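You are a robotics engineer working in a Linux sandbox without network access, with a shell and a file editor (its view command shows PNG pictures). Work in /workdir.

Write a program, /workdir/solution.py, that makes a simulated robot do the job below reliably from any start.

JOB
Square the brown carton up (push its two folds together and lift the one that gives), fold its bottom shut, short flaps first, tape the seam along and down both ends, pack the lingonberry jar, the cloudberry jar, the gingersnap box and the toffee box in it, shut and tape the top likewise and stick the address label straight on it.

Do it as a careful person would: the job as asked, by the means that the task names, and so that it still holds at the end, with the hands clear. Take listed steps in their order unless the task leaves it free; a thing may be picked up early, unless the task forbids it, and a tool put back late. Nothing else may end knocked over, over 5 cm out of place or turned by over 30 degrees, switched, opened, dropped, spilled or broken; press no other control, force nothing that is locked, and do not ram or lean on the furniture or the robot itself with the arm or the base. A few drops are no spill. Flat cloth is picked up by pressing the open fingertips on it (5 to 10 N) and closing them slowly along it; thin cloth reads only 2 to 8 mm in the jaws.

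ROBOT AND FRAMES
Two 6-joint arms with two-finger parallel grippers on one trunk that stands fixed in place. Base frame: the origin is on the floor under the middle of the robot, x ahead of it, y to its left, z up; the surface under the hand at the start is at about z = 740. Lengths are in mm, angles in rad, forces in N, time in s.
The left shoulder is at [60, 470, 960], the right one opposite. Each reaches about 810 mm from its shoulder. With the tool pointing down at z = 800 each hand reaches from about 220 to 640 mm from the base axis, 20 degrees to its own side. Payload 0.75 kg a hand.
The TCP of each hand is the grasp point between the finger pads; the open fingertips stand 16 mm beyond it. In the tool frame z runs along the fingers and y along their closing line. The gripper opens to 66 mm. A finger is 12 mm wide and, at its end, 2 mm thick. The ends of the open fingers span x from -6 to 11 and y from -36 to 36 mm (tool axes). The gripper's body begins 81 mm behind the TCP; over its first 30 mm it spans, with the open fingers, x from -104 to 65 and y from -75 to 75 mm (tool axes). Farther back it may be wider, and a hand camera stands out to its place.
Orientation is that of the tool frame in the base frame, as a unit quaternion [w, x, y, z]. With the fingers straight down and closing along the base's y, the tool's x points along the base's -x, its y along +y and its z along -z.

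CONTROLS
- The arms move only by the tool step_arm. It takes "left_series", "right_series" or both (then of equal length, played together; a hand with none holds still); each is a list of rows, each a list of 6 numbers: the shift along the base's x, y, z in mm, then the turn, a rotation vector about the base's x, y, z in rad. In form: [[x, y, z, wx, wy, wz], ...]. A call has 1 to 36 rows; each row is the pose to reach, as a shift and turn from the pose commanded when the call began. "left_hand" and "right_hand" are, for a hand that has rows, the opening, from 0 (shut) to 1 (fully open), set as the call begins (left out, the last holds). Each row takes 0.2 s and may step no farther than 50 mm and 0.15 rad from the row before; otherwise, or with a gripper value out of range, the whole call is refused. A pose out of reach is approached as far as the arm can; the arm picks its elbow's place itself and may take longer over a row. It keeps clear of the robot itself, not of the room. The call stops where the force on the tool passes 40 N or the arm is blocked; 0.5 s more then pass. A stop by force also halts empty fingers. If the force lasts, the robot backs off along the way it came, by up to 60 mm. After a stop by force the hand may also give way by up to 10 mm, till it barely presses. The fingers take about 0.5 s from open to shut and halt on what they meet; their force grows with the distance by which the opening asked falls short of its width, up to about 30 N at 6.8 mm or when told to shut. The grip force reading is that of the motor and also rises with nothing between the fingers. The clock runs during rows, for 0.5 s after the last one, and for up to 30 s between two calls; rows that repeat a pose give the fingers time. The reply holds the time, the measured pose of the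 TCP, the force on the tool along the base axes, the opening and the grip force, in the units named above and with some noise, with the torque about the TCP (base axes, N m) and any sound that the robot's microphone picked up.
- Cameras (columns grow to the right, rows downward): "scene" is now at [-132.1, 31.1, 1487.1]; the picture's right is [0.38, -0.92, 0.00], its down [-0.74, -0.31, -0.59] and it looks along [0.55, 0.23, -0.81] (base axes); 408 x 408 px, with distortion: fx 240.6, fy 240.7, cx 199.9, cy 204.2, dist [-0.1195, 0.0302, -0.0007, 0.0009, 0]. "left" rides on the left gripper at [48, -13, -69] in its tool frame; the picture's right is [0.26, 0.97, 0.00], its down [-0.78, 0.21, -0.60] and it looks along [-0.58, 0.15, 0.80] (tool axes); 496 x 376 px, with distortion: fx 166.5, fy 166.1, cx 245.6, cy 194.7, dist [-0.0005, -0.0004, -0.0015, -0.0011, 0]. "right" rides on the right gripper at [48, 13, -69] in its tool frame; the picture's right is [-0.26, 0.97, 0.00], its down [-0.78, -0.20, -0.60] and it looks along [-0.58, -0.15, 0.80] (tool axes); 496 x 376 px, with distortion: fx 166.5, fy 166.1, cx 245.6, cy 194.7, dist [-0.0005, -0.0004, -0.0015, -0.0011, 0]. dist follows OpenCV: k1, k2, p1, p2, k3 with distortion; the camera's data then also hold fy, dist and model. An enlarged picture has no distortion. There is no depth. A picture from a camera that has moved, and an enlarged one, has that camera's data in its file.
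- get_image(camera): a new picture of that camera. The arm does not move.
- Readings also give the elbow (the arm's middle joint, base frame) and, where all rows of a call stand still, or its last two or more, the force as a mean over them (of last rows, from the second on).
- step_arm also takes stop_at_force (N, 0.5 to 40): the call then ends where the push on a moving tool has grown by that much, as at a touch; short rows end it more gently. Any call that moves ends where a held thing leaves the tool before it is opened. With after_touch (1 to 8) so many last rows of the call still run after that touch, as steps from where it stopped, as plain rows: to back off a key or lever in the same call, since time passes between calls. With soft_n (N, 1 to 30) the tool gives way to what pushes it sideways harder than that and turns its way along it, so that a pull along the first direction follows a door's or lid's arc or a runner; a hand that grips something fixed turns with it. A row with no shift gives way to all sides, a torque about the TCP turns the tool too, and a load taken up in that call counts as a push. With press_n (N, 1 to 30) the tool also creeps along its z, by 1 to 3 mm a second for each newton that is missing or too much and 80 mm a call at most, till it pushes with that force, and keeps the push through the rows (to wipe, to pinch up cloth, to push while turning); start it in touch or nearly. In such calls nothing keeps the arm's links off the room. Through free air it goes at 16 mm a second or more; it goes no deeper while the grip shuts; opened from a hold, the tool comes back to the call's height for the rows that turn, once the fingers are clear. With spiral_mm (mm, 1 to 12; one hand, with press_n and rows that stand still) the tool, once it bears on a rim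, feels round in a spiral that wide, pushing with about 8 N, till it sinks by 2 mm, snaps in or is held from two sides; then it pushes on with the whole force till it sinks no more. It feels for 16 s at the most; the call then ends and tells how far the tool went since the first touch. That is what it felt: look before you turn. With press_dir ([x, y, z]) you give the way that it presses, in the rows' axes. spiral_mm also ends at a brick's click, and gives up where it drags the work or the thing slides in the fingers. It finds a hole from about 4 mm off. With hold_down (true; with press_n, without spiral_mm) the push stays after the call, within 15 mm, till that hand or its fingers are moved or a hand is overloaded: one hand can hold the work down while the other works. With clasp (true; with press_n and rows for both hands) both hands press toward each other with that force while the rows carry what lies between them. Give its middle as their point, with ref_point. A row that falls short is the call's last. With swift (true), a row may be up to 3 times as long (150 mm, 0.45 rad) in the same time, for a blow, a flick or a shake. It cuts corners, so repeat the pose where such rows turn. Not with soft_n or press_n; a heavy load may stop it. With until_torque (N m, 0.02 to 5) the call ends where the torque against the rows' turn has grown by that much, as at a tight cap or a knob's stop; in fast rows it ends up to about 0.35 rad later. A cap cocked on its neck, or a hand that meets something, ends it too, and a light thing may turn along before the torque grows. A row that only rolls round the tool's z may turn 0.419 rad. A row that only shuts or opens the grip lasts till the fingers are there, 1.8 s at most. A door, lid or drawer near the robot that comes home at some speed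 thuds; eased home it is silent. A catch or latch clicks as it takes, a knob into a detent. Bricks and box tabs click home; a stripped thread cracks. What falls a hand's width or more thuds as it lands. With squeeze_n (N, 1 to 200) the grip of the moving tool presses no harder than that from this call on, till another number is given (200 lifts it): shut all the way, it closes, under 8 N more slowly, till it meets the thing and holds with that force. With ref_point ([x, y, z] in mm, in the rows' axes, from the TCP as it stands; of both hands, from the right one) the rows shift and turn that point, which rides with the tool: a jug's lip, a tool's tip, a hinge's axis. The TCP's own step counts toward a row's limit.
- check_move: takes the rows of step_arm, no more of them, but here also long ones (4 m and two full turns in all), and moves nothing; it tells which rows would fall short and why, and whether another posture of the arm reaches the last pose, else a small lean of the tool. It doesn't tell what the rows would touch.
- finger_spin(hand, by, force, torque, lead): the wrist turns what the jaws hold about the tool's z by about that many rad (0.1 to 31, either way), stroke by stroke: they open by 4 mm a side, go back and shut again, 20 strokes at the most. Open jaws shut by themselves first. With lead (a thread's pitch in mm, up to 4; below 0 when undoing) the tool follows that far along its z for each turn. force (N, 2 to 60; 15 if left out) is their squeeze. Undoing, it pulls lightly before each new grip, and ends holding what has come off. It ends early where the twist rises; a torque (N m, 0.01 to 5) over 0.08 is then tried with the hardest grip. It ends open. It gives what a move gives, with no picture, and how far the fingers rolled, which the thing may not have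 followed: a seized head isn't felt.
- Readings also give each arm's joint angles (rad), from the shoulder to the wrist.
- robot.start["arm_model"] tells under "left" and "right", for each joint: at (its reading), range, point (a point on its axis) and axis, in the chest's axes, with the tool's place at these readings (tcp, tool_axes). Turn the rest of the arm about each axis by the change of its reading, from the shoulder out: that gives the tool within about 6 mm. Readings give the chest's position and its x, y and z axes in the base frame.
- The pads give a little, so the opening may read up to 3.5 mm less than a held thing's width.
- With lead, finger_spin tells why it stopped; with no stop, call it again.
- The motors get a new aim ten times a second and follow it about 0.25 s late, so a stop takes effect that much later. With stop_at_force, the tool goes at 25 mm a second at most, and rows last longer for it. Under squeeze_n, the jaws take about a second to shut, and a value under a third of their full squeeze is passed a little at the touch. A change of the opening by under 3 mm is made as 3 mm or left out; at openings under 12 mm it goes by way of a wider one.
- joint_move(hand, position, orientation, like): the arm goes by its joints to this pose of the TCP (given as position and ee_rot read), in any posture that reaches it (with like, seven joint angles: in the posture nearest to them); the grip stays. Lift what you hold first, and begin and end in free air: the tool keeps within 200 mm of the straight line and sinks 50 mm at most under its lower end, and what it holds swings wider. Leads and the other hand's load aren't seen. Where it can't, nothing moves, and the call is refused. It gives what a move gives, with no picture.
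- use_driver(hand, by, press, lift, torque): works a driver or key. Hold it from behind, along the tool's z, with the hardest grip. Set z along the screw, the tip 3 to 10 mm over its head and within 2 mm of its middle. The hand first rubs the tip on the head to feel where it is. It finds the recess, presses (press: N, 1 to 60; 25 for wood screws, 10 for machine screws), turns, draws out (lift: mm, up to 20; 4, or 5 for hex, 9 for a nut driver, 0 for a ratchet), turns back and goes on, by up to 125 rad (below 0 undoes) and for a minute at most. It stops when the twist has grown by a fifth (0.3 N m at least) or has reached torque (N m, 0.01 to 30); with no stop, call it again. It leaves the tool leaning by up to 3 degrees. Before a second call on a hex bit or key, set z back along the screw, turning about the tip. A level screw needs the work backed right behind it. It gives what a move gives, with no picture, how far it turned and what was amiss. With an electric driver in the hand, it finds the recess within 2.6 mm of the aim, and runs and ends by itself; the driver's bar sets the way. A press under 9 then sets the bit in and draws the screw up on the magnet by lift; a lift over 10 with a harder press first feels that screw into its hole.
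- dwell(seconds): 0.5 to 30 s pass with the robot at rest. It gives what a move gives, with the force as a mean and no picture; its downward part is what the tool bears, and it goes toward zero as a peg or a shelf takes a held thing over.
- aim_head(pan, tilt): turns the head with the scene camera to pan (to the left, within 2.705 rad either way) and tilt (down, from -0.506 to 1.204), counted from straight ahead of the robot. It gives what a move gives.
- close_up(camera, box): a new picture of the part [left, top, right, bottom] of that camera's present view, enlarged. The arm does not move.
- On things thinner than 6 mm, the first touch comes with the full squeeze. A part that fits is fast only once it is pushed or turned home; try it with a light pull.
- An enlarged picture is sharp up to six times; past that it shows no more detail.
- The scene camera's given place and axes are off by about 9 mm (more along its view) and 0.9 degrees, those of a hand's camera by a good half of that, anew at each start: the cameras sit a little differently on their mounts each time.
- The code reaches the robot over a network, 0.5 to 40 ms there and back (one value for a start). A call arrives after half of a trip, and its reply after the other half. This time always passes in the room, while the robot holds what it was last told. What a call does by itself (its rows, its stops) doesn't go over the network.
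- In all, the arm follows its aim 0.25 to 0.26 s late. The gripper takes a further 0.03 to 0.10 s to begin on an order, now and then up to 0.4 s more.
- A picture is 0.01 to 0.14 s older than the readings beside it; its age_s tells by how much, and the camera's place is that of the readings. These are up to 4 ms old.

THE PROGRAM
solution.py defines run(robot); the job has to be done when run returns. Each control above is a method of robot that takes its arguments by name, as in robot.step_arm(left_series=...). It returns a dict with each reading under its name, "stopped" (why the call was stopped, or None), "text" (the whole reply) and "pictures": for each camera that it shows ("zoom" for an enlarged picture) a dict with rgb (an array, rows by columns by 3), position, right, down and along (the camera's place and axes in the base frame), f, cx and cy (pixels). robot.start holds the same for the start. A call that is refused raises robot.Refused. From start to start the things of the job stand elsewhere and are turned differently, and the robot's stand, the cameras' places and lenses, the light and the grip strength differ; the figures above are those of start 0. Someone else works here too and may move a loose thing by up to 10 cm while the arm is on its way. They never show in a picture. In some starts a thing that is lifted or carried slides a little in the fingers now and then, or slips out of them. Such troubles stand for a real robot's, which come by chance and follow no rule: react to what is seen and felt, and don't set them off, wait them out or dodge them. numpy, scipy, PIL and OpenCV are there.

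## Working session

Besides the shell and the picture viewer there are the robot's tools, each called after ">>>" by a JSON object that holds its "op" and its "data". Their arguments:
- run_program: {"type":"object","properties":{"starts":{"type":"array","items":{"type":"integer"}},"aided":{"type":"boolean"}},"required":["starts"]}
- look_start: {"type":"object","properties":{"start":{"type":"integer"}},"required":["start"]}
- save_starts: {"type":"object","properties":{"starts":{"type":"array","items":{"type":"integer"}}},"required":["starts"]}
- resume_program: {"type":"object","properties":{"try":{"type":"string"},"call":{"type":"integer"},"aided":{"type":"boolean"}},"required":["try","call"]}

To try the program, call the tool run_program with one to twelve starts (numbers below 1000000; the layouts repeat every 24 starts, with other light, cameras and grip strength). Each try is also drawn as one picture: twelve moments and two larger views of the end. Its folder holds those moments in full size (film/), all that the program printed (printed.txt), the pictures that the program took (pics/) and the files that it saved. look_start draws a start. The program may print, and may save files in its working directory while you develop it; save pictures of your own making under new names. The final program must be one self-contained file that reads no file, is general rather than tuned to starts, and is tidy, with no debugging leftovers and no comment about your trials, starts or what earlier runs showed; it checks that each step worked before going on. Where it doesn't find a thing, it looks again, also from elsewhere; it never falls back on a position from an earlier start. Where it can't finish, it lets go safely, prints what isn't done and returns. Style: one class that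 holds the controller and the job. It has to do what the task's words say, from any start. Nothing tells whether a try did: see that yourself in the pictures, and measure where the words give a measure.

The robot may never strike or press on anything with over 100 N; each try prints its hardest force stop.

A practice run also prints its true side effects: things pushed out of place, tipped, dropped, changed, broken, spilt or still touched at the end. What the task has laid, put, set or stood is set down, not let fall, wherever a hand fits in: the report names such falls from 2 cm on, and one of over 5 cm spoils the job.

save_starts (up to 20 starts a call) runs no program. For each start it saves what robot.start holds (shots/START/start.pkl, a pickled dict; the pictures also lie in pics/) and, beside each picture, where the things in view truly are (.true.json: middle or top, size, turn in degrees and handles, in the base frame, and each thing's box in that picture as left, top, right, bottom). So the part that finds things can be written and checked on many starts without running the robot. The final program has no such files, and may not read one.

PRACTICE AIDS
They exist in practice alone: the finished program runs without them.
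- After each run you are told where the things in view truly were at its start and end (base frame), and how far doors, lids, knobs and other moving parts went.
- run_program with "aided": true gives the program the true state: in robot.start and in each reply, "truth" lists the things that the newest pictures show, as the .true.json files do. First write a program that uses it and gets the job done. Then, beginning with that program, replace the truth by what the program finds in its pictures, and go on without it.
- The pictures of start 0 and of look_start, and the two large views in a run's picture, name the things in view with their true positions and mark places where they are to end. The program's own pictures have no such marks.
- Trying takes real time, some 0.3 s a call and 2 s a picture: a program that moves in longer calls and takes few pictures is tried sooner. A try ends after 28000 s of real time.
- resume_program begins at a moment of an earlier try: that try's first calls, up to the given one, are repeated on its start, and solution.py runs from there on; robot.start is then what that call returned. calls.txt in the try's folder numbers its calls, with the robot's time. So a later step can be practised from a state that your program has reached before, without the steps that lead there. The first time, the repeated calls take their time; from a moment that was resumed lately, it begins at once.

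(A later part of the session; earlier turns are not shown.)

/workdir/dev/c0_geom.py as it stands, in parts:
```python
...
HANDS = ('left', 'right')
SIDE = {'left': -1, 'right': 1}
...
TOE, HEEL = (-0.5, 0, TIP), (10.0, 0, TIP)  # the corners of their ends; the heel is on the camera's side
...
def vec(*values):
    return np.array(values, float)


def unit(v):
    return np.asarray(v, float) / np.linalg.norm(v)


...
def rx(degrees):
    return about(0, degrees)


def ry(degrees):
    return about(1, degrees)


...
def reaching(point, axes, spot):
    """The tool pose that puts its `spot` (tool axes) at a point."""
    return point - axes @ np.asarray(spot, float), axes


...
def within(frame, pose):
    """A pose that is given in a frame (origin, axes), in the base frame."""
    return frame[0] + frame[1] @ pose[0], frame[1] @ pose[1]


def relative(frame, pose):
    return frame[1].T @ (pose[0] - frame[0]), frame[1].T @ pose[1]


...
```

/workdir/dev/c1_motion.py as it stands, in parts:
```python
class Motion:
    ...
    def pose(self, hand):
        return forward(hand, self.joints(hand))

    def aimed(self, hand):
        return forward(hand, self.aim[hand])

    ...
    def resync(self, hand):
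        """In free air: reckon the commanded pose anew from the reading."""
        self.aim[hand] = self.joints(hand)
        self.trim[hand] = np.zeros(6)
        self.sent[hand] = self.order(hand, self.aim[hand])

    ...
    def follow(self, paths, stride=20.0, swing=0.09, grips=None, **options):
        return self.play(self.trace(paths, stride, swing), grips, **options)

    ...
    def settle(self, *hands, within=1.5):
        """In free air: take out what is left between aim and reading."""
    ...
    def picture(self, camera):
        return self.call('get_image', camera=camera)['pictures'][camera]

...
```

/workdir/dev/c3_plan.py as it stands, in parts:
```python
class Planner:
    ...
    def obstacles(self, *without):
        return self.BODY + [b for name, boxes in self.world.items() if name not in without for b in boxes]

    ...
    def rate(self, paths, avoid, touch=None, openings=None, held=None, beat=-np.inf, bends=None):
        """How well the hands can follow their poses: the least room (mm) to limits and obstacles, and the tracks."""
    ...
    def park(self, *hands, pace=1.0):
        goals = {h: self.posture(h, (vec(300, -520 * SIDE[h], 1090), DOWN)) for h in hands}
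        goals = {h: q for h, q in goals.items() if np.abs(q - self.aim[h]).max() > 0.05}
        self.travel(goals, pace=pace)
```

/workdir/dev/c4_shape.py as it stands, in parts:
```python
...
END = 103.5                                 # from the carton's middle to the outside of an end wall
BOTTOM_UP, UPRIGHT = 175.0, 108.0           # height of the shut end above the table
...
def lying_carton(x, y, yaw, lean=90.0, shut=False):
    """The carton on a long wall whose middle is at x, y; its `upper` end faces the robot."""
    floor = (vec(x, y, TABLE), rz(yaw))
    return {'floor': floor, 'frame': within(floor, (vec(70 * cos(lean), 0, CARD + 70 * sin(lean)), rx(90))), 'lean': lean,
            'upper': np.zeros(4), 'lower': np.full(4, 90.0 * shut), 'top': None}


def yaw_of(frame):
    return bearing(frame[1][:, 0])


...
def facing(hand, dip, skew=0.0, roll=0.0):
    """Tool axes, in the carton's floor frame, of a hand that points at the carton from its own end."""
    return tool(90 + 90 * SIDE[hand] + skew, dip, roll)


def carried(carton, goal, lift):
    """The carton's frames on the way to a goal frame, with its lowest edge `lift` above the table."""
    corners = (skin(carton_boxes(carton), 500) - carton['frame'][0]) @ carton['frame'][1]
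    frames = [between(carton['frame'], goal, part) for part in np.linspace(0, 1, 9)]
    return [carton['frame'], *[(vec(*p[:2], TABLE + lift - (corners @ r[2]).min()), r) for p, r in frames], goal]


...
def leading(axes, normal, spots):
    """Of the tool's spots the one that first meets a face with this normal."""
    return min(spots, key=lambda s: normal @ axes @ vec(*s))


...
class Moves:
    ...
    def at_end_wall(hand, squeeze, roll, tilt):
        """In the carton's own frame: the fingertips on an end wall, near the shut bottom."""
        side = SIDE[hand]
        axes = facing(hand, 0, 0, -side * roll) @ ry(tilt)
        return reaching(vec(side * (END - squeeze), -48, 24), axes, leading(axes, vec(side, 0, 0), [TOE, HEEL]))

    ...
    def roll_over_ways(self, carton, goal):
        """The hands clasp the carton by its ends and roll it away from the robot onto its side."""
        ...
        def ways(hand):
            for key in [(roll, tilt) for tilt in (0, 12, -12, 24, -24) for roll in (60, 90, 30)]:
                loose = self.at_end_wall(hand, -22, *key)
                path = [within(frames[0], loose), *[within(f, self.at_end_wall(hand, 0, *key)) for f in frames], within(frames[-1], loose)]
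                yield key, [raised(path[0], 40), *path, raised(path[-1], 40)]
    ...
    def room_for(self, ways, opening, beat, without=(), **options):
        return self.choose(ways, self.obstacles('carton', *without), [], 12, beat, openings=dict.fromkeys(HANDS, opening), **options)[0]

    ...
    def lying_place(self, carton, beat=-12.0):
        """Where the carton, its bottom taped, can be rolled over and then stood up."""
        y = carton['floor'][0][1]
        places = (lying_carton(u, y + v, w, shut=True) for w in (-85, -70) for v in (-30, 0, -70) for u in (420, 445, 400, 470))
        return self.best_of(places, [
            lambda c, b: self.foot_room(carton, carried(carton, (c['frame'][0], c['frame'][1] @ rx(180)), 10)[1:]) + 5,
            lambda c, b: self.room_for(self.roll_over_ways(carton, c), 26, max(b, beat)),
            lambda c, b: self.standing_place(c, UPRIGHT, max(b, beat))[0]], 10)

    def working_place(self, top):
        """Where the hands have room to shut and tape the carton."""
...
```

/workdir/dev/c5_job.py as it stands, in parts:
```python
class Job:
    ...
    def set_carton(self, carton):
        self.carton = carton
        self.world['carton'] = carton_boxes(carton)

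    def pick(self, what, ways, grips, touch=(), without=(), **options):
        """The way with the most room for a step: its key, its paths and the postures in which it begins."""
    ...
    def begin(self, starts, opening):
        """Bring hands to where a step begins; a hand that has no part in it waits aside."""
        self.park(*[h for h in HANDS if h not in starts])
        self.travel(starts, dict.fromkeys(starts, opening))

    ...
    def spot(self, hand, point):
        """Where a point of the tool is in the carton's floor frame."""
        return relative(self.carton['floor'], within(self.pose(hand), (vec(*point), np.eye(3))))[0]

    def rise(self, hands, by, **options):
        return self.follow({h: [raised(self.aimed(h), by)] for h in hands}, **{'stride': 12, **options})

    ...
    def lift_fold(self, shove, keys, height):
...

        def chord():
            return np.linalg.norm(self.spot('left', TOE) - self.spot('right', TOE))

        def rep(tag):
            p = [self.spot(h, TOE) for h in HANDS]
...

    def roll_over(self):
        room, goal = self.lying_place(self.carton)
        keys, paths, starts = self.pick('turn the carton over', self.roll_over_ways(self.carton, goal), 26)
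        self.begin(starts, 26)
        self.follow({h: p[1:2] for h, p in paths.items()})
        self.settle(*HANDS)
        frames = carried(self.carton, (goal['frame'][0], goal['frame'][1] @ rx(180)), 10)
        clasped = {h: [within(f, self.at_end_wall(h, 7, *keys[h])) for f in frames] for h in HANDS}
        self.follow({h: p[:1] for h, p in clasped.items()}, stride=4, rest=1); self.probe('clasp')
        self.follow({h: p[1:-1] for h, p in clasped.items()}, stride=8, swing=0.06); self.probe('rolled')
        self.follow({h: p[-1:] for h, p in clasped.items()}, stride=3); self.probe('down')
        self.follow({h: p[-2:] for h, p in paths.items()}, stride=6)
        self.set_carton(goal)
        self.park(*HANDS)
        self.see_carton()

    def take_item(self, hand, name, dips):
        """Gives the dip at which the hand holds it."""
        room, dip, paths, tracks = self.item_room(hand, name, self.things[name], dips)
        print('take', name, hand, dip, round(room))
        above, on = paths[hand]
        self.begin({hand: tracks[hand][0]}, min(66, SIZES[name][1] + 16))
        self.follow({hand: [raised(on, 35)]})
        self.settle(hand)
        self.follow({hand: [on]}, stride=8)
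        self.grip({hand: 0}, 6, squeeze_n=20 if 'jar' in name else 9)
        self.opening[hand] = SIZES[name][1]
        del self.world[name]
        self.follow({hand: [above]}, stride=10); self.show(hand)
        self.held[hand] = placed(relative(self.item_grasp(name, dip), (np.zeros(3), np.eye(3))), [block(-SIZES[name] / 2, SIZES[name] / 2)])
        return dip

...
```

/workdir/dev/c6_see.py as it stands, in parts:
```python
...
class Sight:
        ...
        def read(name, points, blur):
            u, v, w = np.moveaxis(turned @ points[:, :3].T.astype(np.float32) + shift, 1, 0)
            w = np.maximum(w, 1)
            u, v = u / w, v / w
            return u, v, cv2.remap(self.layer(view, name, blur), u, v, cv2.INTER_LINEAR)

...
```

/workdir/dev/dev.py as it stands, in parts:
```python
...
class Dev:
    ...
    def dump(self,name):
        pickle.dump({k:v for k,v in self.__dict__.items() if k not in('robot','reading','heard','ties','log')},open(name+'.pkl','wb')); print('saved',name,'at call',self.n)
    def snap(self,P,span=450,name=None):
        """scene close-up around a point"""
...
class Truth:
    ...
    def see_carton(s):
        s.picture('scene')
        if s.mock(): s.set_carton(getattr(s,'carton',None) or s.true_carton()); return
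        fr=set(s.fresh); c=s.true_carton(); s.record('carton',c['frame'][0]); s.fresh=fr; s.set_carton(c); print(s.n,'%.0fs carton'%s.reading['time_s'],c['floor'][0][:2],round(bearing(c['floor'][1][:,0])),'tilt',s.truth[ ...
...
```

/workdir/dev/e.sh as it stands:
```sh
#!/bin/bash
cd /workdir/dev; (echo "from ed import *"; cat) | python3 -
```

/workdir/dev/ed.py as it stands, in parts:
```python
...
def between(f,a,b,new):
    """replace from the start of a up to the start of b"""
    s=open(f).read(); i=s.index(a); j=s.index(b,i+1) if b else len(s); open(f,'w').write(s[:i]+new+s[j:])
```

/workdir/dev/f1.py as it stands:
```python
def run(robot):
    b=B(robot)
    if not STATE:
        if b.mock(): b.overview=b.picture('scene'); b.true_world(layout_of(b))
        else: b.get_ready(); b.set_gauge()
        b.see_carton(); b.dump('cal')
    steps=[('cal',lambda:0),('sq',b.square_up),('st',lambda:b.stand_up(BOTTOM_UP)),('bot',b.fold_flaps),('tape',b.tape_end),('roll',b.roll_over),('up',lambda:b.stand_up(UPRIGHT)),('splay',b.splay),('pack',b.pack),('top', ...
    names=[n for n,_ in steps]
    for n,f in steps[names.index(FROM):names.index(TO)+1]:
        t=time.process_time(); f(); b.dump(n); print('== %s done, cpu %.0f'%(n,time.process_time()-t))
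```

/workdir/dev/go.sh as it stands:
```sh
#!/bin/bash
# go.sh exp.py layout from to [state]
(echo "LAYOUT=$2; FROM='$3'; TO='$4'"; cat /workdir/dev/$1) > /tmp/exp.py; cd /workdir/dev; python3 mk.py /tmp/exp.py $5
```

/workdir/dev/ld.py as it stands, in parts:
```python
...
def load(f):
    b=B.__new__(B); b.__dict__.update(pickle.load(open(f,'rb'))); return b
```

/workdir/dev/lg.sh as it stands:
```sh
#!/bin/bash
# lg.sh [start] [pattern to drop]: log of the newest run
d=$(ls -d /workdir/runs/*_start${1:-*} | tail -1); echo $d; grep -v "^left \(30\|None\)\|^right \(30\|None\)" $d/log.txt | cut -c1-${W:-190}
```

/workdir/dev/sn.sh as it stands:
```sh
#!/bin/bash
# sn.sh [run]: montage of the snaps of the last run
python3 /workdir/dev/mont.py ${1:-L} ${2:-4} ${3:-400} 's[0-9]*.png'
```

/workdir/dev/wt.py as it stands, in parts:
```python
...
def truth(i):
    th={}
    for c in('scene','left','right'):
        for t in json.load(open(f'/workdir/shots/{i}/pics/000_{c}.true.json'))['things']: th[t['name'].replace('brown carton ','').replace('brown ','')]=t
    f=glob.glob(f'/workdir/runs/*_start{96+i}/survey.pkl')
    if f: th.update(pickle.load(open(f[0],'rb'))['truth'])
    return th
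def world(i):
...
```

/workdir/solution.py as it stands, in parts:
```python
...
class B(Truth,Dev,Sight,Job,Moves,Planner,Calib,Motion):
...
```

```bash
cd /workdir/dev; cat wt.py | head -40; cat p10.py
```

```text
"""truth worlds for offline planning"""
import runpy,sys,json,pickle,glob,subprocess
import numpy as np
src=''.join(open(f).read() for f in sorted(glob.glob('/workdir/dev/c[0-9]*.py')))
import re
exec(compile(src,'src','exec'))
np.set_printoptions(precision=1, suppress=True, linewidth=170)
Off=type('Off',tuple(globals()[c] for c in re.findall(r'^class (\w+):',src,re.M)[::-1]),{})
LEAF={0:(175,116,318,117),1:(241,96,385,83),2:(185,92,325,71),3:(218,71,362,50),4:(215,94,357,80),5:(216,85,357,86),6:(218,64,358,80),7:(234,104,378,84),8:(233,55,372,90),9:(215,87,357,89),10:(210,107,348,81),11:(184,105,322,122),12:(172,100,307,128),13:(255,103,395,77),14:(176,52,318,75),15:(217,113,355,96),16:(253,88,394,98),17:(215,107,355,103),18:(162,81,302,63),19:(166,85,306,104),20:(230,78,370,80),21:(250,52,395,53),22:(235,82,376,101),23:(172,65,312,78)}
def truth(i):
    th={}
    for c in('scene','left','right'):
        for t in json.load(open(f'/workdir/shots/{i}/pics/000_{c}.true.json'))['things']: th[t['name'].replace('brown carton ','').replace('brown ','')]=t
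    f=glob.glob(f'/workdir/runs/*_start{96+i}/survey.pkl')
    if f: th.update(pickle.load(open(f[0],'rb'))['truth'])
    return th
def world(i):
    T=truth(i); b=Off(); b.world={}; b.things={}; b.wood={}; b.grasp=None; b.opening=dict.fromkeys(HANDS,66.); b.held={h:[] for h in HANDS}; b.T=T
    fr=lambda t:(vec(*t['centre']),rz(t['yaw']))
    b.set_thing('board',fr(T['preserve board']))
    for k in ITEMS: b.set_thing(k,fr(T[k]))
    l=T['address label']; b.set_thing('label',fr(l))
    c=T.get('carton') or {'centre':[T['inside top']['centre'][0]+45,T['inside top']['centre'][1],742],'yaw':T['inside top']['yaw']}; b.c0=c
    g=T.get('blue tape gun') or {'centre':[c['centre'][0]+25,c['centre'][1]-365,769],'yaw':5}; b.gun=fr(g); b.set_thing('gun',b.gun)
    if i in LEAF:
        u=LEAF[i]; p,q=vec(900-3*u[1],700-3*u[0],TABLE),vec(900-3*u[3],700-3*u[2],TABLE)
    else: p,q=vec(c['centre'][0]+235,c['centre'][1]+170,TABLE),vec(c['centre'][0]+235,c['centre'][1]-250,TABLE)
    b.world['leaflet']=placed(((p+q)/2,rz(bearing(q-p))@rx(-15)),[block((-215,0,0),(215,20,280))])
    return b
def diag(b,paths,touch=None,openings={},held={},without=()):
    out=[]; tr={}
    for h,poses in subdivide(paths,30,.17).items():
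        o=[inverse(h,*poses,bd) for bd in(1,-1)]; k=int(o[1][1].min()-4>o[0][1].min()); q,room=o[k]; tr[h]=q; j=room.argmin()
        s='%s%s room %.0f@%d/%d q%s'%(h[0],'+-'[k],room.min(),j,len(room),np.degrees(q[j]).round().astype(int))
        for n,bx in [('body',b.BODY),('table',[])]+[(n,v) for n,v in b.world.items() if n not in without]:
            c=b.clearance(h,q,bx,[] if touch is not None else None,openings.get(h),held.get(h))
            t=b.clearance(h,q,[],[] if touch is not None else None,openings.get(h),held.get(h))
            if c.min()<20 and (n=='table' or c.min()<t.min()): s+=' %s %.0f@%d'%(n[:6],c.min(),c.argmin())
        if touch: c=b.clearance(h,q,[],touch,openings.get(h),held.get(h)); s+=' touch %.0f@%d'%(c.min(),c.argmin())
        out.append(s)
from wt import *
import time
from multiprocessing import Pool
def f(i):
    b=world(i); c=lying_carton(*b.c0['centre'][:2],b.c0['yaw'],2); b.set_carton(c); t=time.time()
    r,pl=b.squaring_place(c)
    if pl is None: return '%d none'%i
    p,sh=pl; rs=[b.choose({h:w},b.obstacles('carton'),[],12,openings=dict.fromkeys(HANDS,0))[:2] for h,w in b.square_ways(p,sh).items()]
    return '%d r%.0f %s %d%s sh%d L%.0f%s R%.0f%s %.0fs'%(i,r,p['floor'][0][:2].round(),yaw_of(p['floor']),'' if p is c else '*',sh,rs[0][0],rs[0][1]['left'],rs[1][0],rs[1][1]['right'],time.time()-t)
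if __name__=='__main__':
    with Pool(2) as p:
        print(' | '.join(p.imap(f,[int(a) for a in sys.argv[1:]] or range(24))))
```

```bash
cd /workdir/dev; cat > q1.py <<'EOF'
from wt import *
from multiprocessing import Pool
def f(i):
    b=world(i); r,c=b.working_place(BOTTOM_UP); r2,c2=b.working_place(UPRIGHT)
    return i,r,c,r2,c2
if __name__=='__main__':
    with Pool(2) as p: R=p.map(f,range(24))
    pickle.dump(R,open('wp.pkl','wb'))
    print(' | '.join('%d: %.0f %s %.0f; %.0f %s %.0f'%(i,r,c['floor'][0][:2].astype(int),yaw_of(c['floor']),r2,c2['floor'][0][:2].astype(int),yaw_of(c2['floor'])) for i,r,c,r2,c2 in R))
EOF
time OMP_NUM_THREADS=1 python3 q1.py
cat > q2.py <<'EOF'
from wt import *
R=pickle.load(open('wp.pkl','rb'))
b=world(5); c={**R[5][2],'upper':np.full(4,90.)}; b.set_carton(c)
for Y,Z in ((-48,24),(-30,24),(-30,5),(-15,15),(0,15)):
  def at(hand,squeeze,roll,tilt):
        side = SIDE[hand]; axes = facing(hand, 0, 0, -side * roll) @ ry(tilt)
        return reaching(vec(side * (END - squeeze), Y, Z), axes, leading(axes, vec(side, 0, 0), [TOE, HEEL]))
  b.at_end_wall=at
  for u,v,w in ((420,-100,-70),(400,-100,-85),(380,-130,-70)):
    g=lying_carton(u,v,w,shut=True); o=[]
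    for h,ways in b.roll_over_ways(c,g).items():
        best={}
        for key,path in ways:
            r=b.rate({h:path},b.obstacles('carton'),[],{h:26})[0]
            if r>best.get(abs(key[1]),(-99,))[0]: best[abs(key[1])]=(round(r),key)
        o.append(' '.join('%d%s'%v for v in best.values()))
    print(Y,Z,(u,v,w),' | '.join(o))
EOF
python3 q2.py
```

```text
0: 16 [ 340 -100] -55; 16 [ 320 -100] -55 | 1: 16 [ 340 -100] -55; 16 [ 320 -100] -55 | 2: 16 [ 340 -100] -65; 16 [ 320 -100] -55 | 3: 18 [ 380 -120] -65; 16 [ 320 -100] -55 | 4: 16 [ 340 -100] -55; 16 [ 320 -100] -55 | 5: 16 [ 340 -100] -55; 16 [ 320 -100] -55 | 6: 16 [ 380 -160] -65; 15 [ 340 -120] -55 | 7: 15 [ 420 -140] -65; 17 [ 380 -160] -75 | 8: 16 [ 340 -100] -55; 16 [ 320 -100] -55 | 9: 16 [ 400 -140] -65; 15 [ 340 -120] -55 | 10: 16 [ 420 -140] -65; 15 [ 400 -140] -75 | 11: 16 [ 380 -140] -65; 17 [ 320 -120] -55 | 12: 16 [ 340 -100] -65; 16 [ 320 -100] -55 | 13: 19 [ 380 -180] -75; 8 [ 320 -180] -65 | 14: 16 [ 340 -100] -55; 16 [ 320 -100] -55 | 15: 16 [ 340 -100] -65; 16 [ 320 -100] -55 | 16: 15 [ 380 -180] -75; 11 [ 380 -160] -75 | 17: 15 [400 -80] -65; 17 [ 320 -120] -55 | 18: 16 [ 340 -100] -55; 16 [ 320 -100] -55 | 19: 16 [ 340 -100] -55; 16 [ 320 -100] -55 | 20: 16 [ 400 -120] -65; 15 [ 340 -120] -55 | 21: 16 [ 380 -140] -75; 15 [ 340 -120] -55 | 22: 16 [ 380 -100] -65; 16 [ 320 -100] -55 | 23: 16 [ 340 -100] -55; 16 [ 320 -100] -55
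-48 24 (420, -100, -70) -8(30, 0) -8(30, 12) 11(30, 24) | -13(30, 0) 1(60, 12) 18(90, 24)
-48 24 (400, -100, -85) -8(30, 0) -8(30, 12) -19(90, -24) | -13(30, 0) 8(30, 12) 37(60, 24)
-48 24 (380, -130, -70) -8(30, 0) -8(30, 12) 11(30, 24) | -13(30, 0) 3(60, 12) 18(90, 24)
-30 24 (420, -100, -70) -8(30, 0) -4(30, 12) -1(30, 24) | -6(30, 0) 3(60, 12) 19(90, 24)
-30 24 (400, -100, -85) -8(30, 0) -4(30, 12) -9(60, 24) | -6(30, 0) 9(60, 12) 38(60, 24)
-30 24 (380, -130, -70) -8(30, 0) -4(30, 12) 11(30, 24) | -6(30, 0) 4(60, 12) 19(90, 24)
-30 5 (420, -100, -70) -27(30, 0) -10(30, 12) -7(30, 24) | -11(30, 0) 5(60, 12) 20(90, 24)
-30 5 (400, -100, -85) -27(30, 0) -10(30, 12) -7(30, 24) | -11(30, 0) 11(60, 12) 40(60, 24)
-30 5 (380, -130, -70) -27(30, 0) -10(30, 12) -7(30, 24) | -11(30, 0) 6(60, 12) 20(90, 24)
-15 15 (420, -100, -70) -17(30, 0) 0(30, 12) 5(30, 24) | -2(30, 0) 5(60, 12) 21(90, 24)
-15 15 (400, -100, -85) -17(30, 0) -4(30, 12) -7(30, 24) | -6(30, 0) 10(60, 12) 40(60, 24)
-15 15 (380, -130, -70) -17(30, 0) 0(30, 12) 5(30, 24) | -3(30, 0) 7(60, 12) 21(90, 24)
0 15 (420, -100, -70) -8(90, 0) 0(30, 12) 10(30, 24) | -2(30, 0) 6(60, 12) 22(90, 24)
0 15 (400, -100, -85) -8(90, 0) -9(30, 12) -7(30, 24) | -11(30, 0) 10(60, 12) 38(60, 24)
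0 15 (380, -130, -70) -8(90, 0) 0(30, 12) 10(30, 24) | -7(30, 0) 9(60, 12) 22(90, 24)
real	3m28.469s
user	6m19.827s
sys	0m5.020s
```

```bash
cd /workdir/dev; ./e.sh <<'EOF'
sub('c4_shape.py',"vec(side * (END - squeeze), -48, 24)","vec(side * (END - squeeze), -28, 18)")
sub('c4_shape.py',"for tilt in (0, 12, -12, 24, -24) for roll in (60, 90, 30)]","for tilt in (12, 24, 33, -24) for roll in (60, 90, 30, 10)]")
sub('c4_shape.py',"for w in (-85, -70) for v in (-30, 0, -70) for u in (420, 445, 400, 470))","for w in (-70, -85) for v in (-30, 0, -70) for u in (420, 400, 445, 380, 470))")
EOF
cat > g1.py <<'EOF'
def run(robot):
    b=B(robot); self=b
    room, goal = self.lying_place(self.carton)
    keys, paths, starts = self.pick('turn the carton over', self.roll_over_ways(self.carton, goal), 26)
    frames = carried(self.carton, (goal['frame'][0], goal['frame'][1] @ rx(180)), 10)
    def rep(k):
        b.picture('scene'); c=b.truth['carton']
        print(k,*[relative(frames[k],within(b.pose(h),(vec(0,0,16),np.eye(3))))[0] for h in HANDS],*[np.round(frames[k][1].T@b.reading[h+'_ft_force']) for h in HANDS],'off',frames[k][1].T@(c['centre']-within(frames[k],(vec(0,-71.75,0),np.eye(3)))[0]),round(c['yaw']),c['tilt'])
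    self.begin(starts, 26); rep(0)
    self.follow({h: p[1:2] for h, p in paths.items()})
    self.settle(*HANDS); rep(0)
    clasped = {h: [within(f, self.at_end_wall(h, 0, *keys[h])) for f in frames] for h in HANDS}
    self.follow({h: p[:1] for h, p in clasped.items()}, stride=4); rep(0)
    self.follow({h: p[:1] for h, p in clasped.items()}, rest=4, clasp=True, press_n=5); rep(0)
    for a,c in ((1,3),(3,6),(6,10),(10,11)):
        self.follow({h: p[a:c] for h, p in clasped.items()}, stride=8, swing=0.06, clasp=True, press_n=5); rep(c-1)
    self.follow({h: p[-2:] for h, p in paths.items()}, stride=6); rep(10)
EOF
./go.sh g1.py 8 x x t125.pkl; python3 mock.py 5
```

```text
 mock ok, 31 s
```

>>> {"op": "resume_program", "data": {"try": "067_start125", "call": 202, "aided": true}}

```text
start 125: the program ran to its end; ended at 383 s after 23 calls; force stops 2, the hardest at 40 N; side effects: none; picture: runs/069_start125/film.png
truly, at the start (base frame, mm): brown carton middle [440.0, -160.0, 742.0], turned -99.0 degrees; lingonberry jar middle [428.0, 331.0, 781.0], turned -86.0 degrees; brown carton inside top [396.0, -153.0, 813.0], turned -99.0 degrees; cloudberry jar middle [435.0, 221.0, 781.0], turned -86.0 degrees; gingersnap box middle [342.0, 325.0, 768.0], turned -86.0 degrees; toffee box middle [349.0, 215.0, 765.0], turned -86.0 degrees; address label middle [534.0, 130.0, 815.0], turned -90.0 degrees; brown carton left bottom flap middle [363.0, -117.0, 748.0], turned to 0.0 degrees (shut 90.0, open 0.0); brown carton front bottom flap middle [355.0, -147.0, 742.0], turned to 0.0 degrees (shut 90.0, open 0.0); brown carton left wall middle [445.0, -130.0, 748.0], turned to 2.0 degrees (shut 90.0, open 0.0); preserve board middle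 [390.0, 273.0, 744.0], turned -86.0 degrees; brown carton left top flap middle [526.0, -142.0, 748.0], turned to 0.0 degrees (shut 90.0, open 0.0); brown carton back bottom flap middle [334.0, -285.0, 751.0], turned to 0.0 degrees (shut 90.0, open 0.0); brown carton front top flap middle [526.0, -173.0, 742.0], turned to 0.0 degrees (shut 90.0, open 0.0); brown carton back wall middle [419.0, -298.0, 751.0], turned to 178.0 degrees (shut 90.0, open 0.0); label feeder middle [560.0, 130.0, 777.0], turned -90.0 degrees
truly, at the end (base frame, mm): brown carton middle [454.0, -54.0, 905.0], turned -79.0 degrees; lingonberry jar middle [428.0, 331.0, 781.0], turned -86.0 degrees; brown carton inside top [501.0, -62.0, 835.0], turned -79.0 degrees; cloudberry jar middle [435.0, 221.0, 781.0], turned -86.0 degrees; gingersnap box middle [342.0, 325.0, 768.0], turned -86.0 degrees; toffee box middle [349.0, 215.0, 765.0], turned -86.0 degrees; address label middle [534.0, 130.0, 815.0], turned -90.0 degrees; brown carton right wall middle [477.0, -167.0, 858.0], turned to 90.4 degrees (shut 90.0, open 0.0); brown carton left wall middle [438.0, 27.0, 811.0], turned to 90.4 degrees (shut 90.0, open 0.0); brown carton left top flap middle [357.0, 11.0, 811.0], turned to 0.0 degrees (shut 90.0, open 0.0); brown carton right top flap middle [396.0, -183.0, 859.0], turned to -0.0 degrees (shut 90.0, open 0.0); brown carton right bottom flap middle [513.0, -125.0, 851.0], turned to 94.4 degrees (shut 90.0, open 0.0); brown carton front top flap middle [370.0, -71.0, 904.0], turned to 0.8 degrees (shut 90.0, open 0.0); brown carton left bottom flap middle [491.0, 2.0, 819.0], turned to 89.9 degrees (shut 90.0, open 0.0); brown carton front bottom flap middle [506.0, -52.0, 870.0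], turned to 90.3 degrees (shut 90.0, open 0.0); brown carton back bottom flap middle [509.0, -68.0, 800.0], turned to 90.2 degrees (shut 90.0, open 0.0)
truly, parts that move: brown carton left bottom flap turns from 90 (shut) to 0 (open) degrees: 0 at the start, 0 to 90.6 on the way, 89.9 at the end; brown carton front bottom flap turns from 90 (shut) to 0 (open) degrees: 0 at the start, 0 to 90.3 on the way, 90.3 at the end; brown carton left wall turns from 90 (shut) to 0 (open) degrees: 2 at the start, 2 to 90.4 on the way, 90.4 at the end; brown carton left top flap turns from 90 (shut) to 0 (open) degrees: 0 at the start, 0 to 0 on the way, 0 at the end; brown carton back bottom flap turns from 90 (shut) to 0 (open) degrees: 0 at the start, 0 to 90.4 on the way, 90.2 at the end; brown carton front top flap turns from 90 (shut) to 0 (open) degrees: 0 at the start, 0 to 0.8 on the way, 0.8 at the end; brown carton back wall turns from 90 (shut) to 0 (open) degrees: 178 at the start, 89.6 to 178 on the way, 89.6 at the end; brown carton right wall turns from 90 (shut) to 0 (open) degrees: 90.4 at the start, 90.4 to 90.4 on the way, 90.4 at the end
END
```

```bash
cd /workdir/dev; W=230 ./lg.sh 125
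```

```text
/workdir/runs/069_start125
turn the carton over {'left': (10, 24), 'right': (90, 24)} 11
0 [-126.   -29.1   57.4] [124.3 -28.6  56.1] [ 3. -1.  5.] [1. 0. 3.] off [0.5 0.  0. ] -59 90
0 [-126.4  -28.7   17.5] [124.8 -26.9  18.2] [ 5. -1.  5.] [-4. -7.  4.] off [0.5 0.  0. ] -59 90
0 [-104.   -28.7   16.2] [105.2 -26.7  18.4] [-13.   3.   2.] [ 6.  7. -9.] off [-0.7  1.9  0. ] -59 90
0 [-102.3  -27.6   11.2] [106.8 -23.5  19.2] [-19.   3.   4.] [ 11.   7. -10.] off [1.4 5.3 1. ] -59 90
2 [-100.9  -27.8   10.3] [107.5 -23.1  20. ] [-9. -0. -8.] [ 9. -1. -8.] off [1.8 5.7 5.1] -61 108
5 [-100.1  -25.5   15.9] [108.8 -25.1  19.6] [-18.  -4.  -1.] [ 5. -9. -5.] off [3.2 5.9 5. ] -66 142
STOP 220 stopped in row 15 (left hand): the force on the tool passed its limit at 40 N (the reading
9 [-93.  -81.1  -1.6] [102.6 -66.1  18.1] [ 5. -0.  5.] [ 4. -1. 11.] off [ 2.8 10.2 32.4] -78 180
STOP 222 stopped in row 9 (left hand): the force on the tool passed its limit at 40 N (the readings
10 [-89.5 -91.    5.5] [103.1 -77.2  32.3] [-2. -2.  1.] [ 4. -2. 13.] off [ 3.5  0.2 34.3] -78 180
10 [-122.4  -83.2   19.1] [125.5 -79.1  18.2] [10.  8.  6.] [ 1.  5. 10.] off [-29.  -19.8  44.3] -80 167
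END
```

```bash
cd /workdir/dev; ./e.sh <<'EOF'
between('g1.py',"    for a,c in","    self.follow({h: p[-2:]","""    self.follow({h: p[1:6] for h, p in clasped.items()}, stride=8, swing=0.06, clasp=True, press_n=5); rep(5)
    fine=[between(frames[k],frames[k+1],t) for k in (5,6) for t in (.2,.4,.6,.8,1)]
    frames+=fine
    for k,f in enumerate(fine):
        self.follow({h:[within(f, self.at_end_wall(h, 0, *keys[h]))] for h in HANDS}, stride=8, swing=0.06, clasp=True, press_n=5); rep(11+k)
        b.snap(f[0],420,'r%d'%k)
    return
""")
EOF
sed -i 's/self.begin(starts, 26); rep(0)/self.begin(starts, 26)/; s/self.settle(\*HANDS); rep(0)/self.settle(*HANDS)/; s/stride=4); rep(0)/stride=4)/' g1.py; ./go.sh g1.py 8 x x t125.pkl; python3 mock.py 5
```

```text
 mock ok, 30 s
```

>>> {"op": "resume_program", "data": {"try": "067_start125", "call": 202, "aided": true}}

```text
start 125: the program ran to its end; ended at 381 s after 43 calls; force stops 0; side effects: parcel is still touched; parcel front top is still touched; picture: runs/070_start125/film.png
truly, at the start (base frame, mm): brown carton middle [440.0, -160.0, 742.0], turned -99.0 degrees; lingonberry jar middle [428.0, 331.0, 781.0], turned -86.0 degrees; brown carton inside top [396.0, -153.0, 813.0], turned -99.0 degrees; cloudberry jar middle [435.0, 221.0, 781.0], turned -86.0 degrees; gingersnap box middle [342.0, 325.0, 768.0], turned -86.0 degrees; toffee box middle [349.0, 215.0, 765.0], turned -86.0 degrees; address label middle [534.0, 130.0, 815.0], turned -90.0 degrees; brown carton left bottom flap middle [363.0, -117.0, 748.0], turned to 0.0 degrees (shut 90.0, open 0.0); brown carton front bottom flap middle [355.0, -147.0, 742.0], turned to 0.0 degrees (shut 90.0, open 0.0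); brown carton left wall middle [445.0, -130.0, 748.0], turned to 2.0 degrees (shut 90.0, open 0.0); preserve board middle [390.0, 273.0, 744.0], turned -86.0 degrees; brown carton left top flap middle [526.0, -142.0, 748.0], turned to 0.0 degrees (shut 90.0, open 0.0); brown carton back bottom flap middle [334.0, -285.0, 751.0], turned to 0.0 degrees (shut 90.0, open 0.0); brown carton front top flap middle [526.0, -173.0, 742.0], turned to 0.0 degrees (shut 90.0, open 0.0); brown carton back wall middle [419.0, -298.0, 751.0], turned to 178.0 degrees (shut 90.0, open 0.0); label feeder middle [560.0, 130.0, 777.0], turned -90.0 degrees
truly, at the end (base frame, mm): brown carton middle [442.0, -81.0, 885.0], turned -77.0 degrees; lingonberry jar middle [428.0, 331.0, 781.0], turned -86.0 degrees; cloudberry jar middle [435.0, 221.0, 781.0], turned -86.0 degrees; gingersnap box middle [342.0, 325.0, 768.0], turned -86.0 degrees; toffee box middle [349.0, 215.0, 765.0], turned -86.0 degrees; address label middle [534.0, 130.0, 815.0], turned -90.0 degrees; brown carton right wall middle [465.0, -180.0, 813.0], turned to 90.4 degrees (shut 90.0, open 0.0); brown carton left top flap middle [338.0, 0.0, 814.0], turned to 0.0 degrees (shut 90.0, open 0.0); brown carton front top flap middle [357.0, -101.0, 885.0], turned to 0.9 degrees (shut 90.0, open 0.0); brown carton right top flap middle [384.0, -199.0, 814.0], turned to -0.0 degrees (shut 90.0, open 0.0); brown carton left wall middle [418.0, 19.0, 813.0], turned to 90.4 degrees (shut 90.0, open 0.0); brown carton right bottom flap middle [499.0, -135.0, 814.0], turned to 94.4 degrees (shut 90.0, open 0.0); brown carton left bottom flap middle [472.0, -5.0, 813.0], turned to 90.0 degrees (shut 90.0, open 0.0); brown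 carton front bottom flap middle [491.0, -70.0, 850.0], turned to 90.3 degrees (shut 90.0, open 0.0); brown carton back top flap middle [357.0, -100.0, 743.0], turned to 1.3 degrees (shut 90.0, open 0.0); brown carton back wall middle [441.0, -80.0, 742.0], turned to 89.6 degrees (shut 90.0, open 0.0)
truly, parts that move: brown carton left bottom flap turns from 90 (shut) to 0 (open) degrees: 0 at the start, 0 to 90.6 on the way, 90 at the end; brown carton front bottom flap turns from 90 (shut) to 0 (open) degrees: 0 at the start, 0 to 90.3 on the way, 90.3 at the end; brown carton left wall turns from 90 (shut) to 0 (open) degrees: 2 at the start, 2 to 90.4 on the way, 90.4 at the end; brown carton left top flap turns from 90 (shut) to 0 (open) degrees: 0 at the start, 0 to 0 on the way, 0 at the end; brown carton back bottom flap turns from 90 (shut) to 0 (open) degrees: 0 at the start, 0 to 90.4 on the way, 90.3 at the end; brown carton front top flap turns from 90 (shut) to 0 (open) degrees: 0 at the start, 0 to 0.9 on the way, 0.9 at the end; brown carton back wall turns from 90 (shut) to 0 (open) degrees: 178 at the start, 89.6 to 178 on the way, 89.6 at the end; brown carton right wall turns from 90 (shut) to 0 (open) degrees: 90.4 at the start, 90.4 to 90.4 on the way, 90.4 at the end
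END
```

```bash
cd /workdir/dev; W=230 ./lg.sh 125; ./sn.sh L 5 320
```

```text
/workdir/runs/070_start125
turn the carton over {'left': (10, 24), 'right': (90, 24)} 11
0 [-101.6  -28.6   12.8] [106.8 -23.6  17.4] [-20.   3.   3.] [ 11.   7. -11.] off [1.4 5.3 1. ] -60 90
5 [-99.1 -25.6  16.2] [109.5 -24.3  21.3] [-16.  -3.   2.] [ 8. -7. -5.] off [4.2 7.1 6.3] -66 142
11 [-99.7 -25.2  16.3] [109.5 -25.4  19.7] [-18.  -4.  -1.] [ 5. -9. -6.] off [3.8 5.7 6.6] -66 144
12 [-99.6 -25.9  17.5] [109.1 -25.1  19.2] [-17.  -4.  -2.] [ 6. -8. -6.] off [3.4 5.6 5.5] -66 146
13 [-99.5 -25.1  17.4] [108.9 -25.2  19.7] [-17.  -6.  -2.] [ 6. -8. -5.] off [3.5 6.  5. ] -67 149
14 [-99.8 -25.5  18.2] [108.5 -25.5  20. ] [-16.  -5.  -3.] [ 4. -8. -6.] off [ 3.4 24.5  4. ] -67 155
15 [-97.2 -28.   19. ] [100.  -26.7  19.3] [-10.  -5.  -3.] [-3. -8. -6.] off [ 6.4 98.1 45.9] -78 180
16 [-96.5 -27.8  18.5] [ 97.2 -26.6  18.4] [-10.  -5.  -2.] [-1. -9. -7.] off [ 5.1 92.7 46.7] -78 180
17 [-94.8 -27.1  19.1] [ 96.9 -27.7  20.1] [-10.  -6.  -2.] [-2. -7. -8.] off [ 3.9 87.3 47.1] -78 180
18 [-93.2 -27.2  18.3] [ 94.  -27.6  19.1] [-11.  -6.  -3.] [-3. -8. -8.] off [ 2.6 82.  47.2] -78 180
19 [-91.6 -27.2  19.3] [ 92.5 -28.1  19. ] [-11.  -5.  -4.] [-2. -6. -8.] off [ 1.4 76.6 46.9] -78 180
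20 [-89.9 -29.7  19.1] [ 91.7 -29.2  20.2] [-14.  -7.  -4.] [ 0. -7. -8.] off [ 1.1 72.  48. ] -78 180
END
(1600, 640) 10
```

View /workdir/pics/m.png

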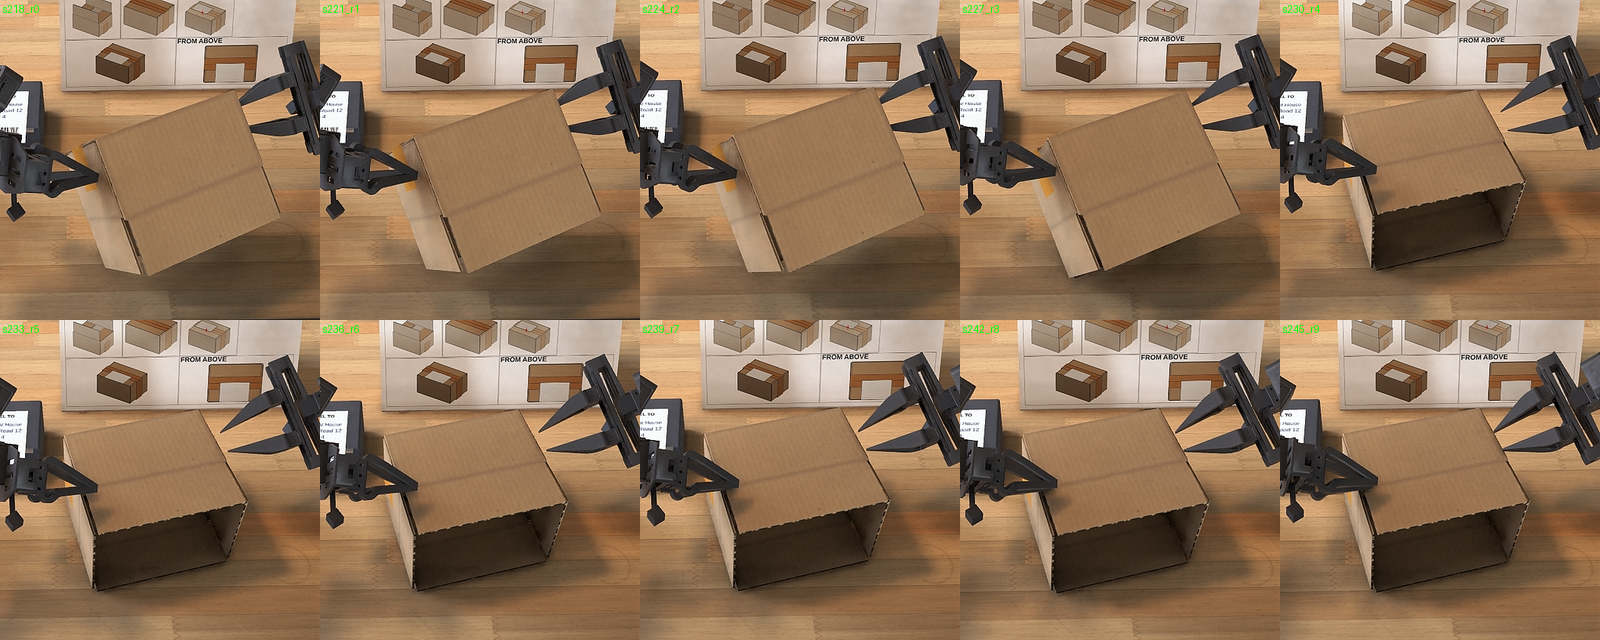

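```bash
cd /workdir/dev; ./e.sh <<'EOF'
sub('c4_shape.py',"vec(side * (END - squeeze), -28, 18)","vec(side * (END - squeeze), -14, 12)")
sub('c4_shape.py',"self.room_for(self.roll_over_ways(carton, c), 26,","self.room_for(self.roll_over_ways(carton, c), 42,")
between('g1.py',"    self.follow({h: p[1:6]","    self.follow({h: p[-2:]","""    for a,c in ((1,3),(3,6),(6,7),(7,8),(8,10),(10,11)):
        self.follow({h: p[a:c] for h, p in clasped.items()}, stride=8, swing=0.06, clasp=True, press_n=12); rep(c-1)
""")
EOF
sed -i 's/, 26)/, 42)/; s/press_n=5/press_n=12/' g1.py; ./go.sh g1.py 8 x x t125.pkl; python3 mock.py 5
```

```text
 mock ok, 32 s
```

>>> {"op": "resume_program", "data": {"try": "067_start125", "call": 202, "aided": true}}

```text
start 125: the program ran to its end; ended at 383 s after 24 calls; force stops 3, the hardest at 40 N; side effects: parcel left top is still touched; parcel right top is still touched; parcel front top is still touched; picture: runs/071_start125/film.png
truly, at the start (base frame, mm): brown carton middle [440.0, -160.0, 742.0], turned -99.0 degrees; lingonberry jar middle [428.0, 331.0, 781.0], turned -86.0 degrees; brown carton inside top [396.0, -153.0, 813.0], turned -99.0 degrees; cloudberry jar middle [435.0, 221.0, 781.0], turned -86.0 degrees; gingersnap box middle [342.0, 325.0, 768.0], turned -86.0 degrees; toffee box middle [349.0, 215.0, 765.0], turned -86.0 degrees; address label middle [534.0, 130.0, 815.0], turned -90.0 degrees; brown carton left bottom flap middle [363.0, -117.0, 748.0], turned to 0.0 degrees (shut 90.0, open 0.0); brown carton front bottom flap middle [355.0, -147.0, 742.0], turned to 0.0 degrees (shut 90.0, open 0.0); brown carton left wall middle [445.0, -130.0, 748.0], turned to 2.0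 degrees (shut 90.0, open 0.0); preserve board middle [390.0, 273.0, 744.0], turned -86.0 degrees; brown carton left top flap middle [526.0, -142.0, 748.0], turned to 0.0 degrees (shut 90.0, open 0.0); brown carton back bottom flap middle [334.0, -285.0, 751.0], turned to 0.0 degrees (shut 90.0, open 0.0); brown carton front top flap middle [526.0, -173.0, 742.0], turned to 0.0 degrees (shut 90.0, open 0.0); brown carton back wall middle [419.0, -298.0, 751.0], turned to 178.0 degrees (shut 90.0, open 0.0); label feeder middle [560.0, 130.0, 777.0], turned -90.0 degrees
truly, at the end (base frame, mm): brown carton middle [509.0, -106.0, 885.0], turned -77.0 degrees; lingonberry jar middle [428.0, 331.0, 781.0], turned -86.0 degrees; brown carton inside top [552.0, -96.0, 814.0], turned -77.0 degrees; cloudberry jar middle [435.0, 221.0, 781.0], turned -86.0 degrees; gingersnap box middle [342.0, 325.0, 768.0], turned -86.0 degrees; toffee box middle [349.0, 215.0, 765.0], turned -86.0 degrees; address label middle [534.0, 130.0, 815.0], turned -90.0 degrees; brown carton right top flap middle [451.0, -220.0, 814.0], turned to 5.3 degrees (shut 90.0, open 0.0); brown carton left top flap middle [405.0, -19.0, 813.0], turned to -8.7 degrees (shut 90.0, open 0.0); brown carton front top flap middle [425.0, -126.0, 890.0], turned to -6.7 degrees (shut 90.0, open 0.0); brown carton right wall middle [531.0, -205.0, 813.0], turned to 90.4 degrees (shut 90.0, open 0.0); brown carton left wall middle [486.0, -6.0, 813.0], turned to 90.4 degrees (shut 90.0, open 0.0); brown carton right bottom flap middle [566.0, -160.0, 814.0], turned to 94.3 degrees (shut 90.0, open 0.0); brown carton front bottom flap middle [558.0, -95.0, 850.0], turned to 90.3 degrees (shut 90.0, open 0.0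); brown carton left bottom flap middle [539.0, -31.0, 813.0], turned to 89.9 degrees (shut 90.0, open 0.0); brown carton back top flap middle [424.0, -124.0, 742.0], turned to 1.2 degrees (shut 90.0, open 0.0)
truly, parts that move: brown carton left bottom flap turns from 90 (shut) to 0 (open) degrees: 0 at the start, 0 to 90.6 on the way, 89.9 at the end; brown carton front bottom flap turns from 90 (shut) to 0 (open) degrees: 0 at the start, 0 to 90.3 on the way, 90.3 at the end; brown carton left wall turns from 90 (shut) to 0 (open) degrees: 2 at the start, 2 to 90.4 on the way, 90.4 at the end; brown carton left top flap turns from 90 (shut) to 0 (open) degrees: 0 at the start, -8.7 to 0.9 on the way, -8.7 at the end; brown carton back bottom flap turns from 90 (shut) to 0 (open) degrees: 0 at the start, 0 to 90.4 on the way, 90.3 at the end; brown carton front top flap turns from 90 (shut) to 0 (open) degrees: 0 at the start, -6.7 to 1.4 on the way, -6.7 at the end; brown carton back wall turns from 90 (shut) to 0 (open) degrees: 178 at the start, 89.6 to 178 on the way, 89.6 at the end; brown carton right wall turns from 90 (shut) to 0 (open) degrees: 90.4 at the start, 90.4 to 90.4 on the way, 90.4 at the end
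END
```

```bash
cd /workdir/dev; W=230 ./lg.sh 125
```

```text
/workdir/runs/071_start125
turn the carton over {'left': (30, 24), 'right': (90, 24)} 6
0 [-99.3 -15.2   3. ] [108.8  -7.   14.1] [-28.   4.   4.] [ 17.   6. -10.] off [2.7 9.2 1. ] -60 90
2 [-98.  -13.2  -2.1] [110.7  -6.5  14.9] [-23.   1.  -8.] [17.  0. -7.] off [ 4.4 10.3  1. ] -61 101
5 [-96.1  -6.    6.7] [113.1  -9.2  16. ] [-31.  -4.   0.] [15. -3. -5.] off [7.3 6.6 3.1] -66 134
6 [-93.5 -11.3  14.6] [ 98.2 -12.1  11.7] [-12.  -4.  -1.] [-1. -8. -6.] off [  9.8 113.8  69.6] -75 180
7 [-84.2 -28.3  21.1] [ 98.3 -16.9  16.8] [-28. -17.   1.] [  9. -10.  -5.] off [14.  88.5 89.2] -72 180
STOP 221 stopped in row 5 (left hand): the force on the tool passed its limit at 40 N (the readings
9 [-88.9 -84.5   5.1] [ 94.2 -63.6   9.9] [5. 1. 4.] [ 5. -1.  9.] off [ 6.7 10.2 86.1] -72 180
STOP 223 stopped in row 9 (left hand): the force on the tool passed its limit at 40 N (the readings
10 [-81.  -98.1  12.3] [ 97.1 -75.3  19.3] [2. 3. 2.] [ 3. -2.  6.] off [10.3  0.2 95.4] -73 180
STOP 225 stopped in row 14 (right hand): the force on the tool passed its limit at 40 N (the readin
10 [-103.8  -85.8   17.5] [100.4 -78.5  22.5] [-6. -1. -3.] [ 3. -2.  4.] off [ 17.6   0.2 106.6] -78 180
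END
```

```bash
cd /workdir/dev; ./e.sh <<'EOF'
sub('c4_shape.py',"vec(side * (END - squeeze), -14, 12)","vec(side * (END - squeeze), -24, 16)")
sub('c4_shape.py',"self.roll_over_ways(carton, c), 42,","self.roll_over_ways(carton, c), 32,")
between('c5_job.py',"    def roll_over(self):","    def take_item(",'''    def roll_over(self):
        room, goal = self.lying_place(self.carton)
        keys, paths, starts = self.pick('turn the carton over', self.roll_over_ways(self.carton, goal), 32)
        self.begin(starts, 32)
        self.follow({h: p[1:2] for h, p in paths.items()})
        self.settle(*HANDS)
        self.follow({h: p[2:3] for h, p in paths.items()}, stride=4)
        self.follow({h: p[2:3] for h, p in paths.items()}, rest=4, clasp=True, press_n=8)
        clasped = self.reach_across()
        for k in range(3, len(paths['left']) - 2):
            went = self.follow({h: p[k:k + 1] for h, p in paths.items()}, stride=8, swing=0.06, clasp=True, press_n=8)
            print('   clasp', k, round(self.reach_across(), 1))
            if not went or self.reach_across() < clasped - 5:
                break
        across = unit(self.pose('right')[0] - self.pose('left')[0])
        self.follow({h: [(self.aimed(h)[0] + SIDE[h] * 34 * across, self.aimed(h)[1])] for h in HANDS}, stride=6)
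        for hand in HANDS:
            self.resync(hand)
        self.rise(HANDS, 50)
        self.set_carton(goal)
        self.park(*HANDS)
        self.see_carton()

    def reach_across(self):
        return np.linalg.norm(self.spot('left', TOE) - self.spot('right', TOE))

''')
sub('c5_job.py','''        def chord():
            return np.linalg.norm(self.spot('left', TOE) - self.spot('right', TOE))

''','')
s=open('c5_job.py').read().replace('chord()','self.reach_across()'); open('c5_job.py','w').write(s)
EOF
./go.sh f1.py 8 roll tape2 t125.pkl; python3 mock.py 5 v | grep -v "lag\|stick\|^[0-9]" | tail -40
```

```text
F [0 0 0] w 0.0 0.0
saved pack at call 378
== pack done, cpu 5
fold the short flaps {'left': (0,), 'right': (0,)} 0
fold the long flaps {'left': (-1, 12, 50), 'right': (1, -12, 50)} 11
saved top at call 394
== top done, cpu 0
take the tape gun (0, -1) 22
tape the right end (-45, (-12, 0, 0, 45)) 24
Traceback (most recent call last):
  File "/workdir/solution.py", line 1548, in tape_end
    self.tape(); self.dump('taped%d' % self.carton['top'])
    ~~~~~~~~~^^
  File "/workdir/solution.py", line 1514, in tape
    self.travel({'right': starts['right']}, pace=0.6)
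    ~~~~~~~~~~~^^^^^^^^^^^^^^^^^^^^^^^^^^^^^^^^^^^^^^
  File "/workdir/solution.py", line 791, in travel
    track = self.sweep(hand, self.free_way(hand, goals[hand], others, widths[hand]), pace)
                             ~~~~~~~~~~~~~^^^^^^^^^^^^^^^^^^^^^^^^^^^^^^^^^^^^^^^^^
  File "/workdir/solution.py", line 1872, in free_way
    t=time.time(); w=super().free_way(hand,goal,*a)
                     ~~~~~~~~~~~~~~~~^^^^^^^^^^^^^^
  File "/workdir/solution.py", line 720, in free_way
    raise Failed(f'the {hand} arm finds no free way')
<run_path>.Failed: the right arm finds no free way
```

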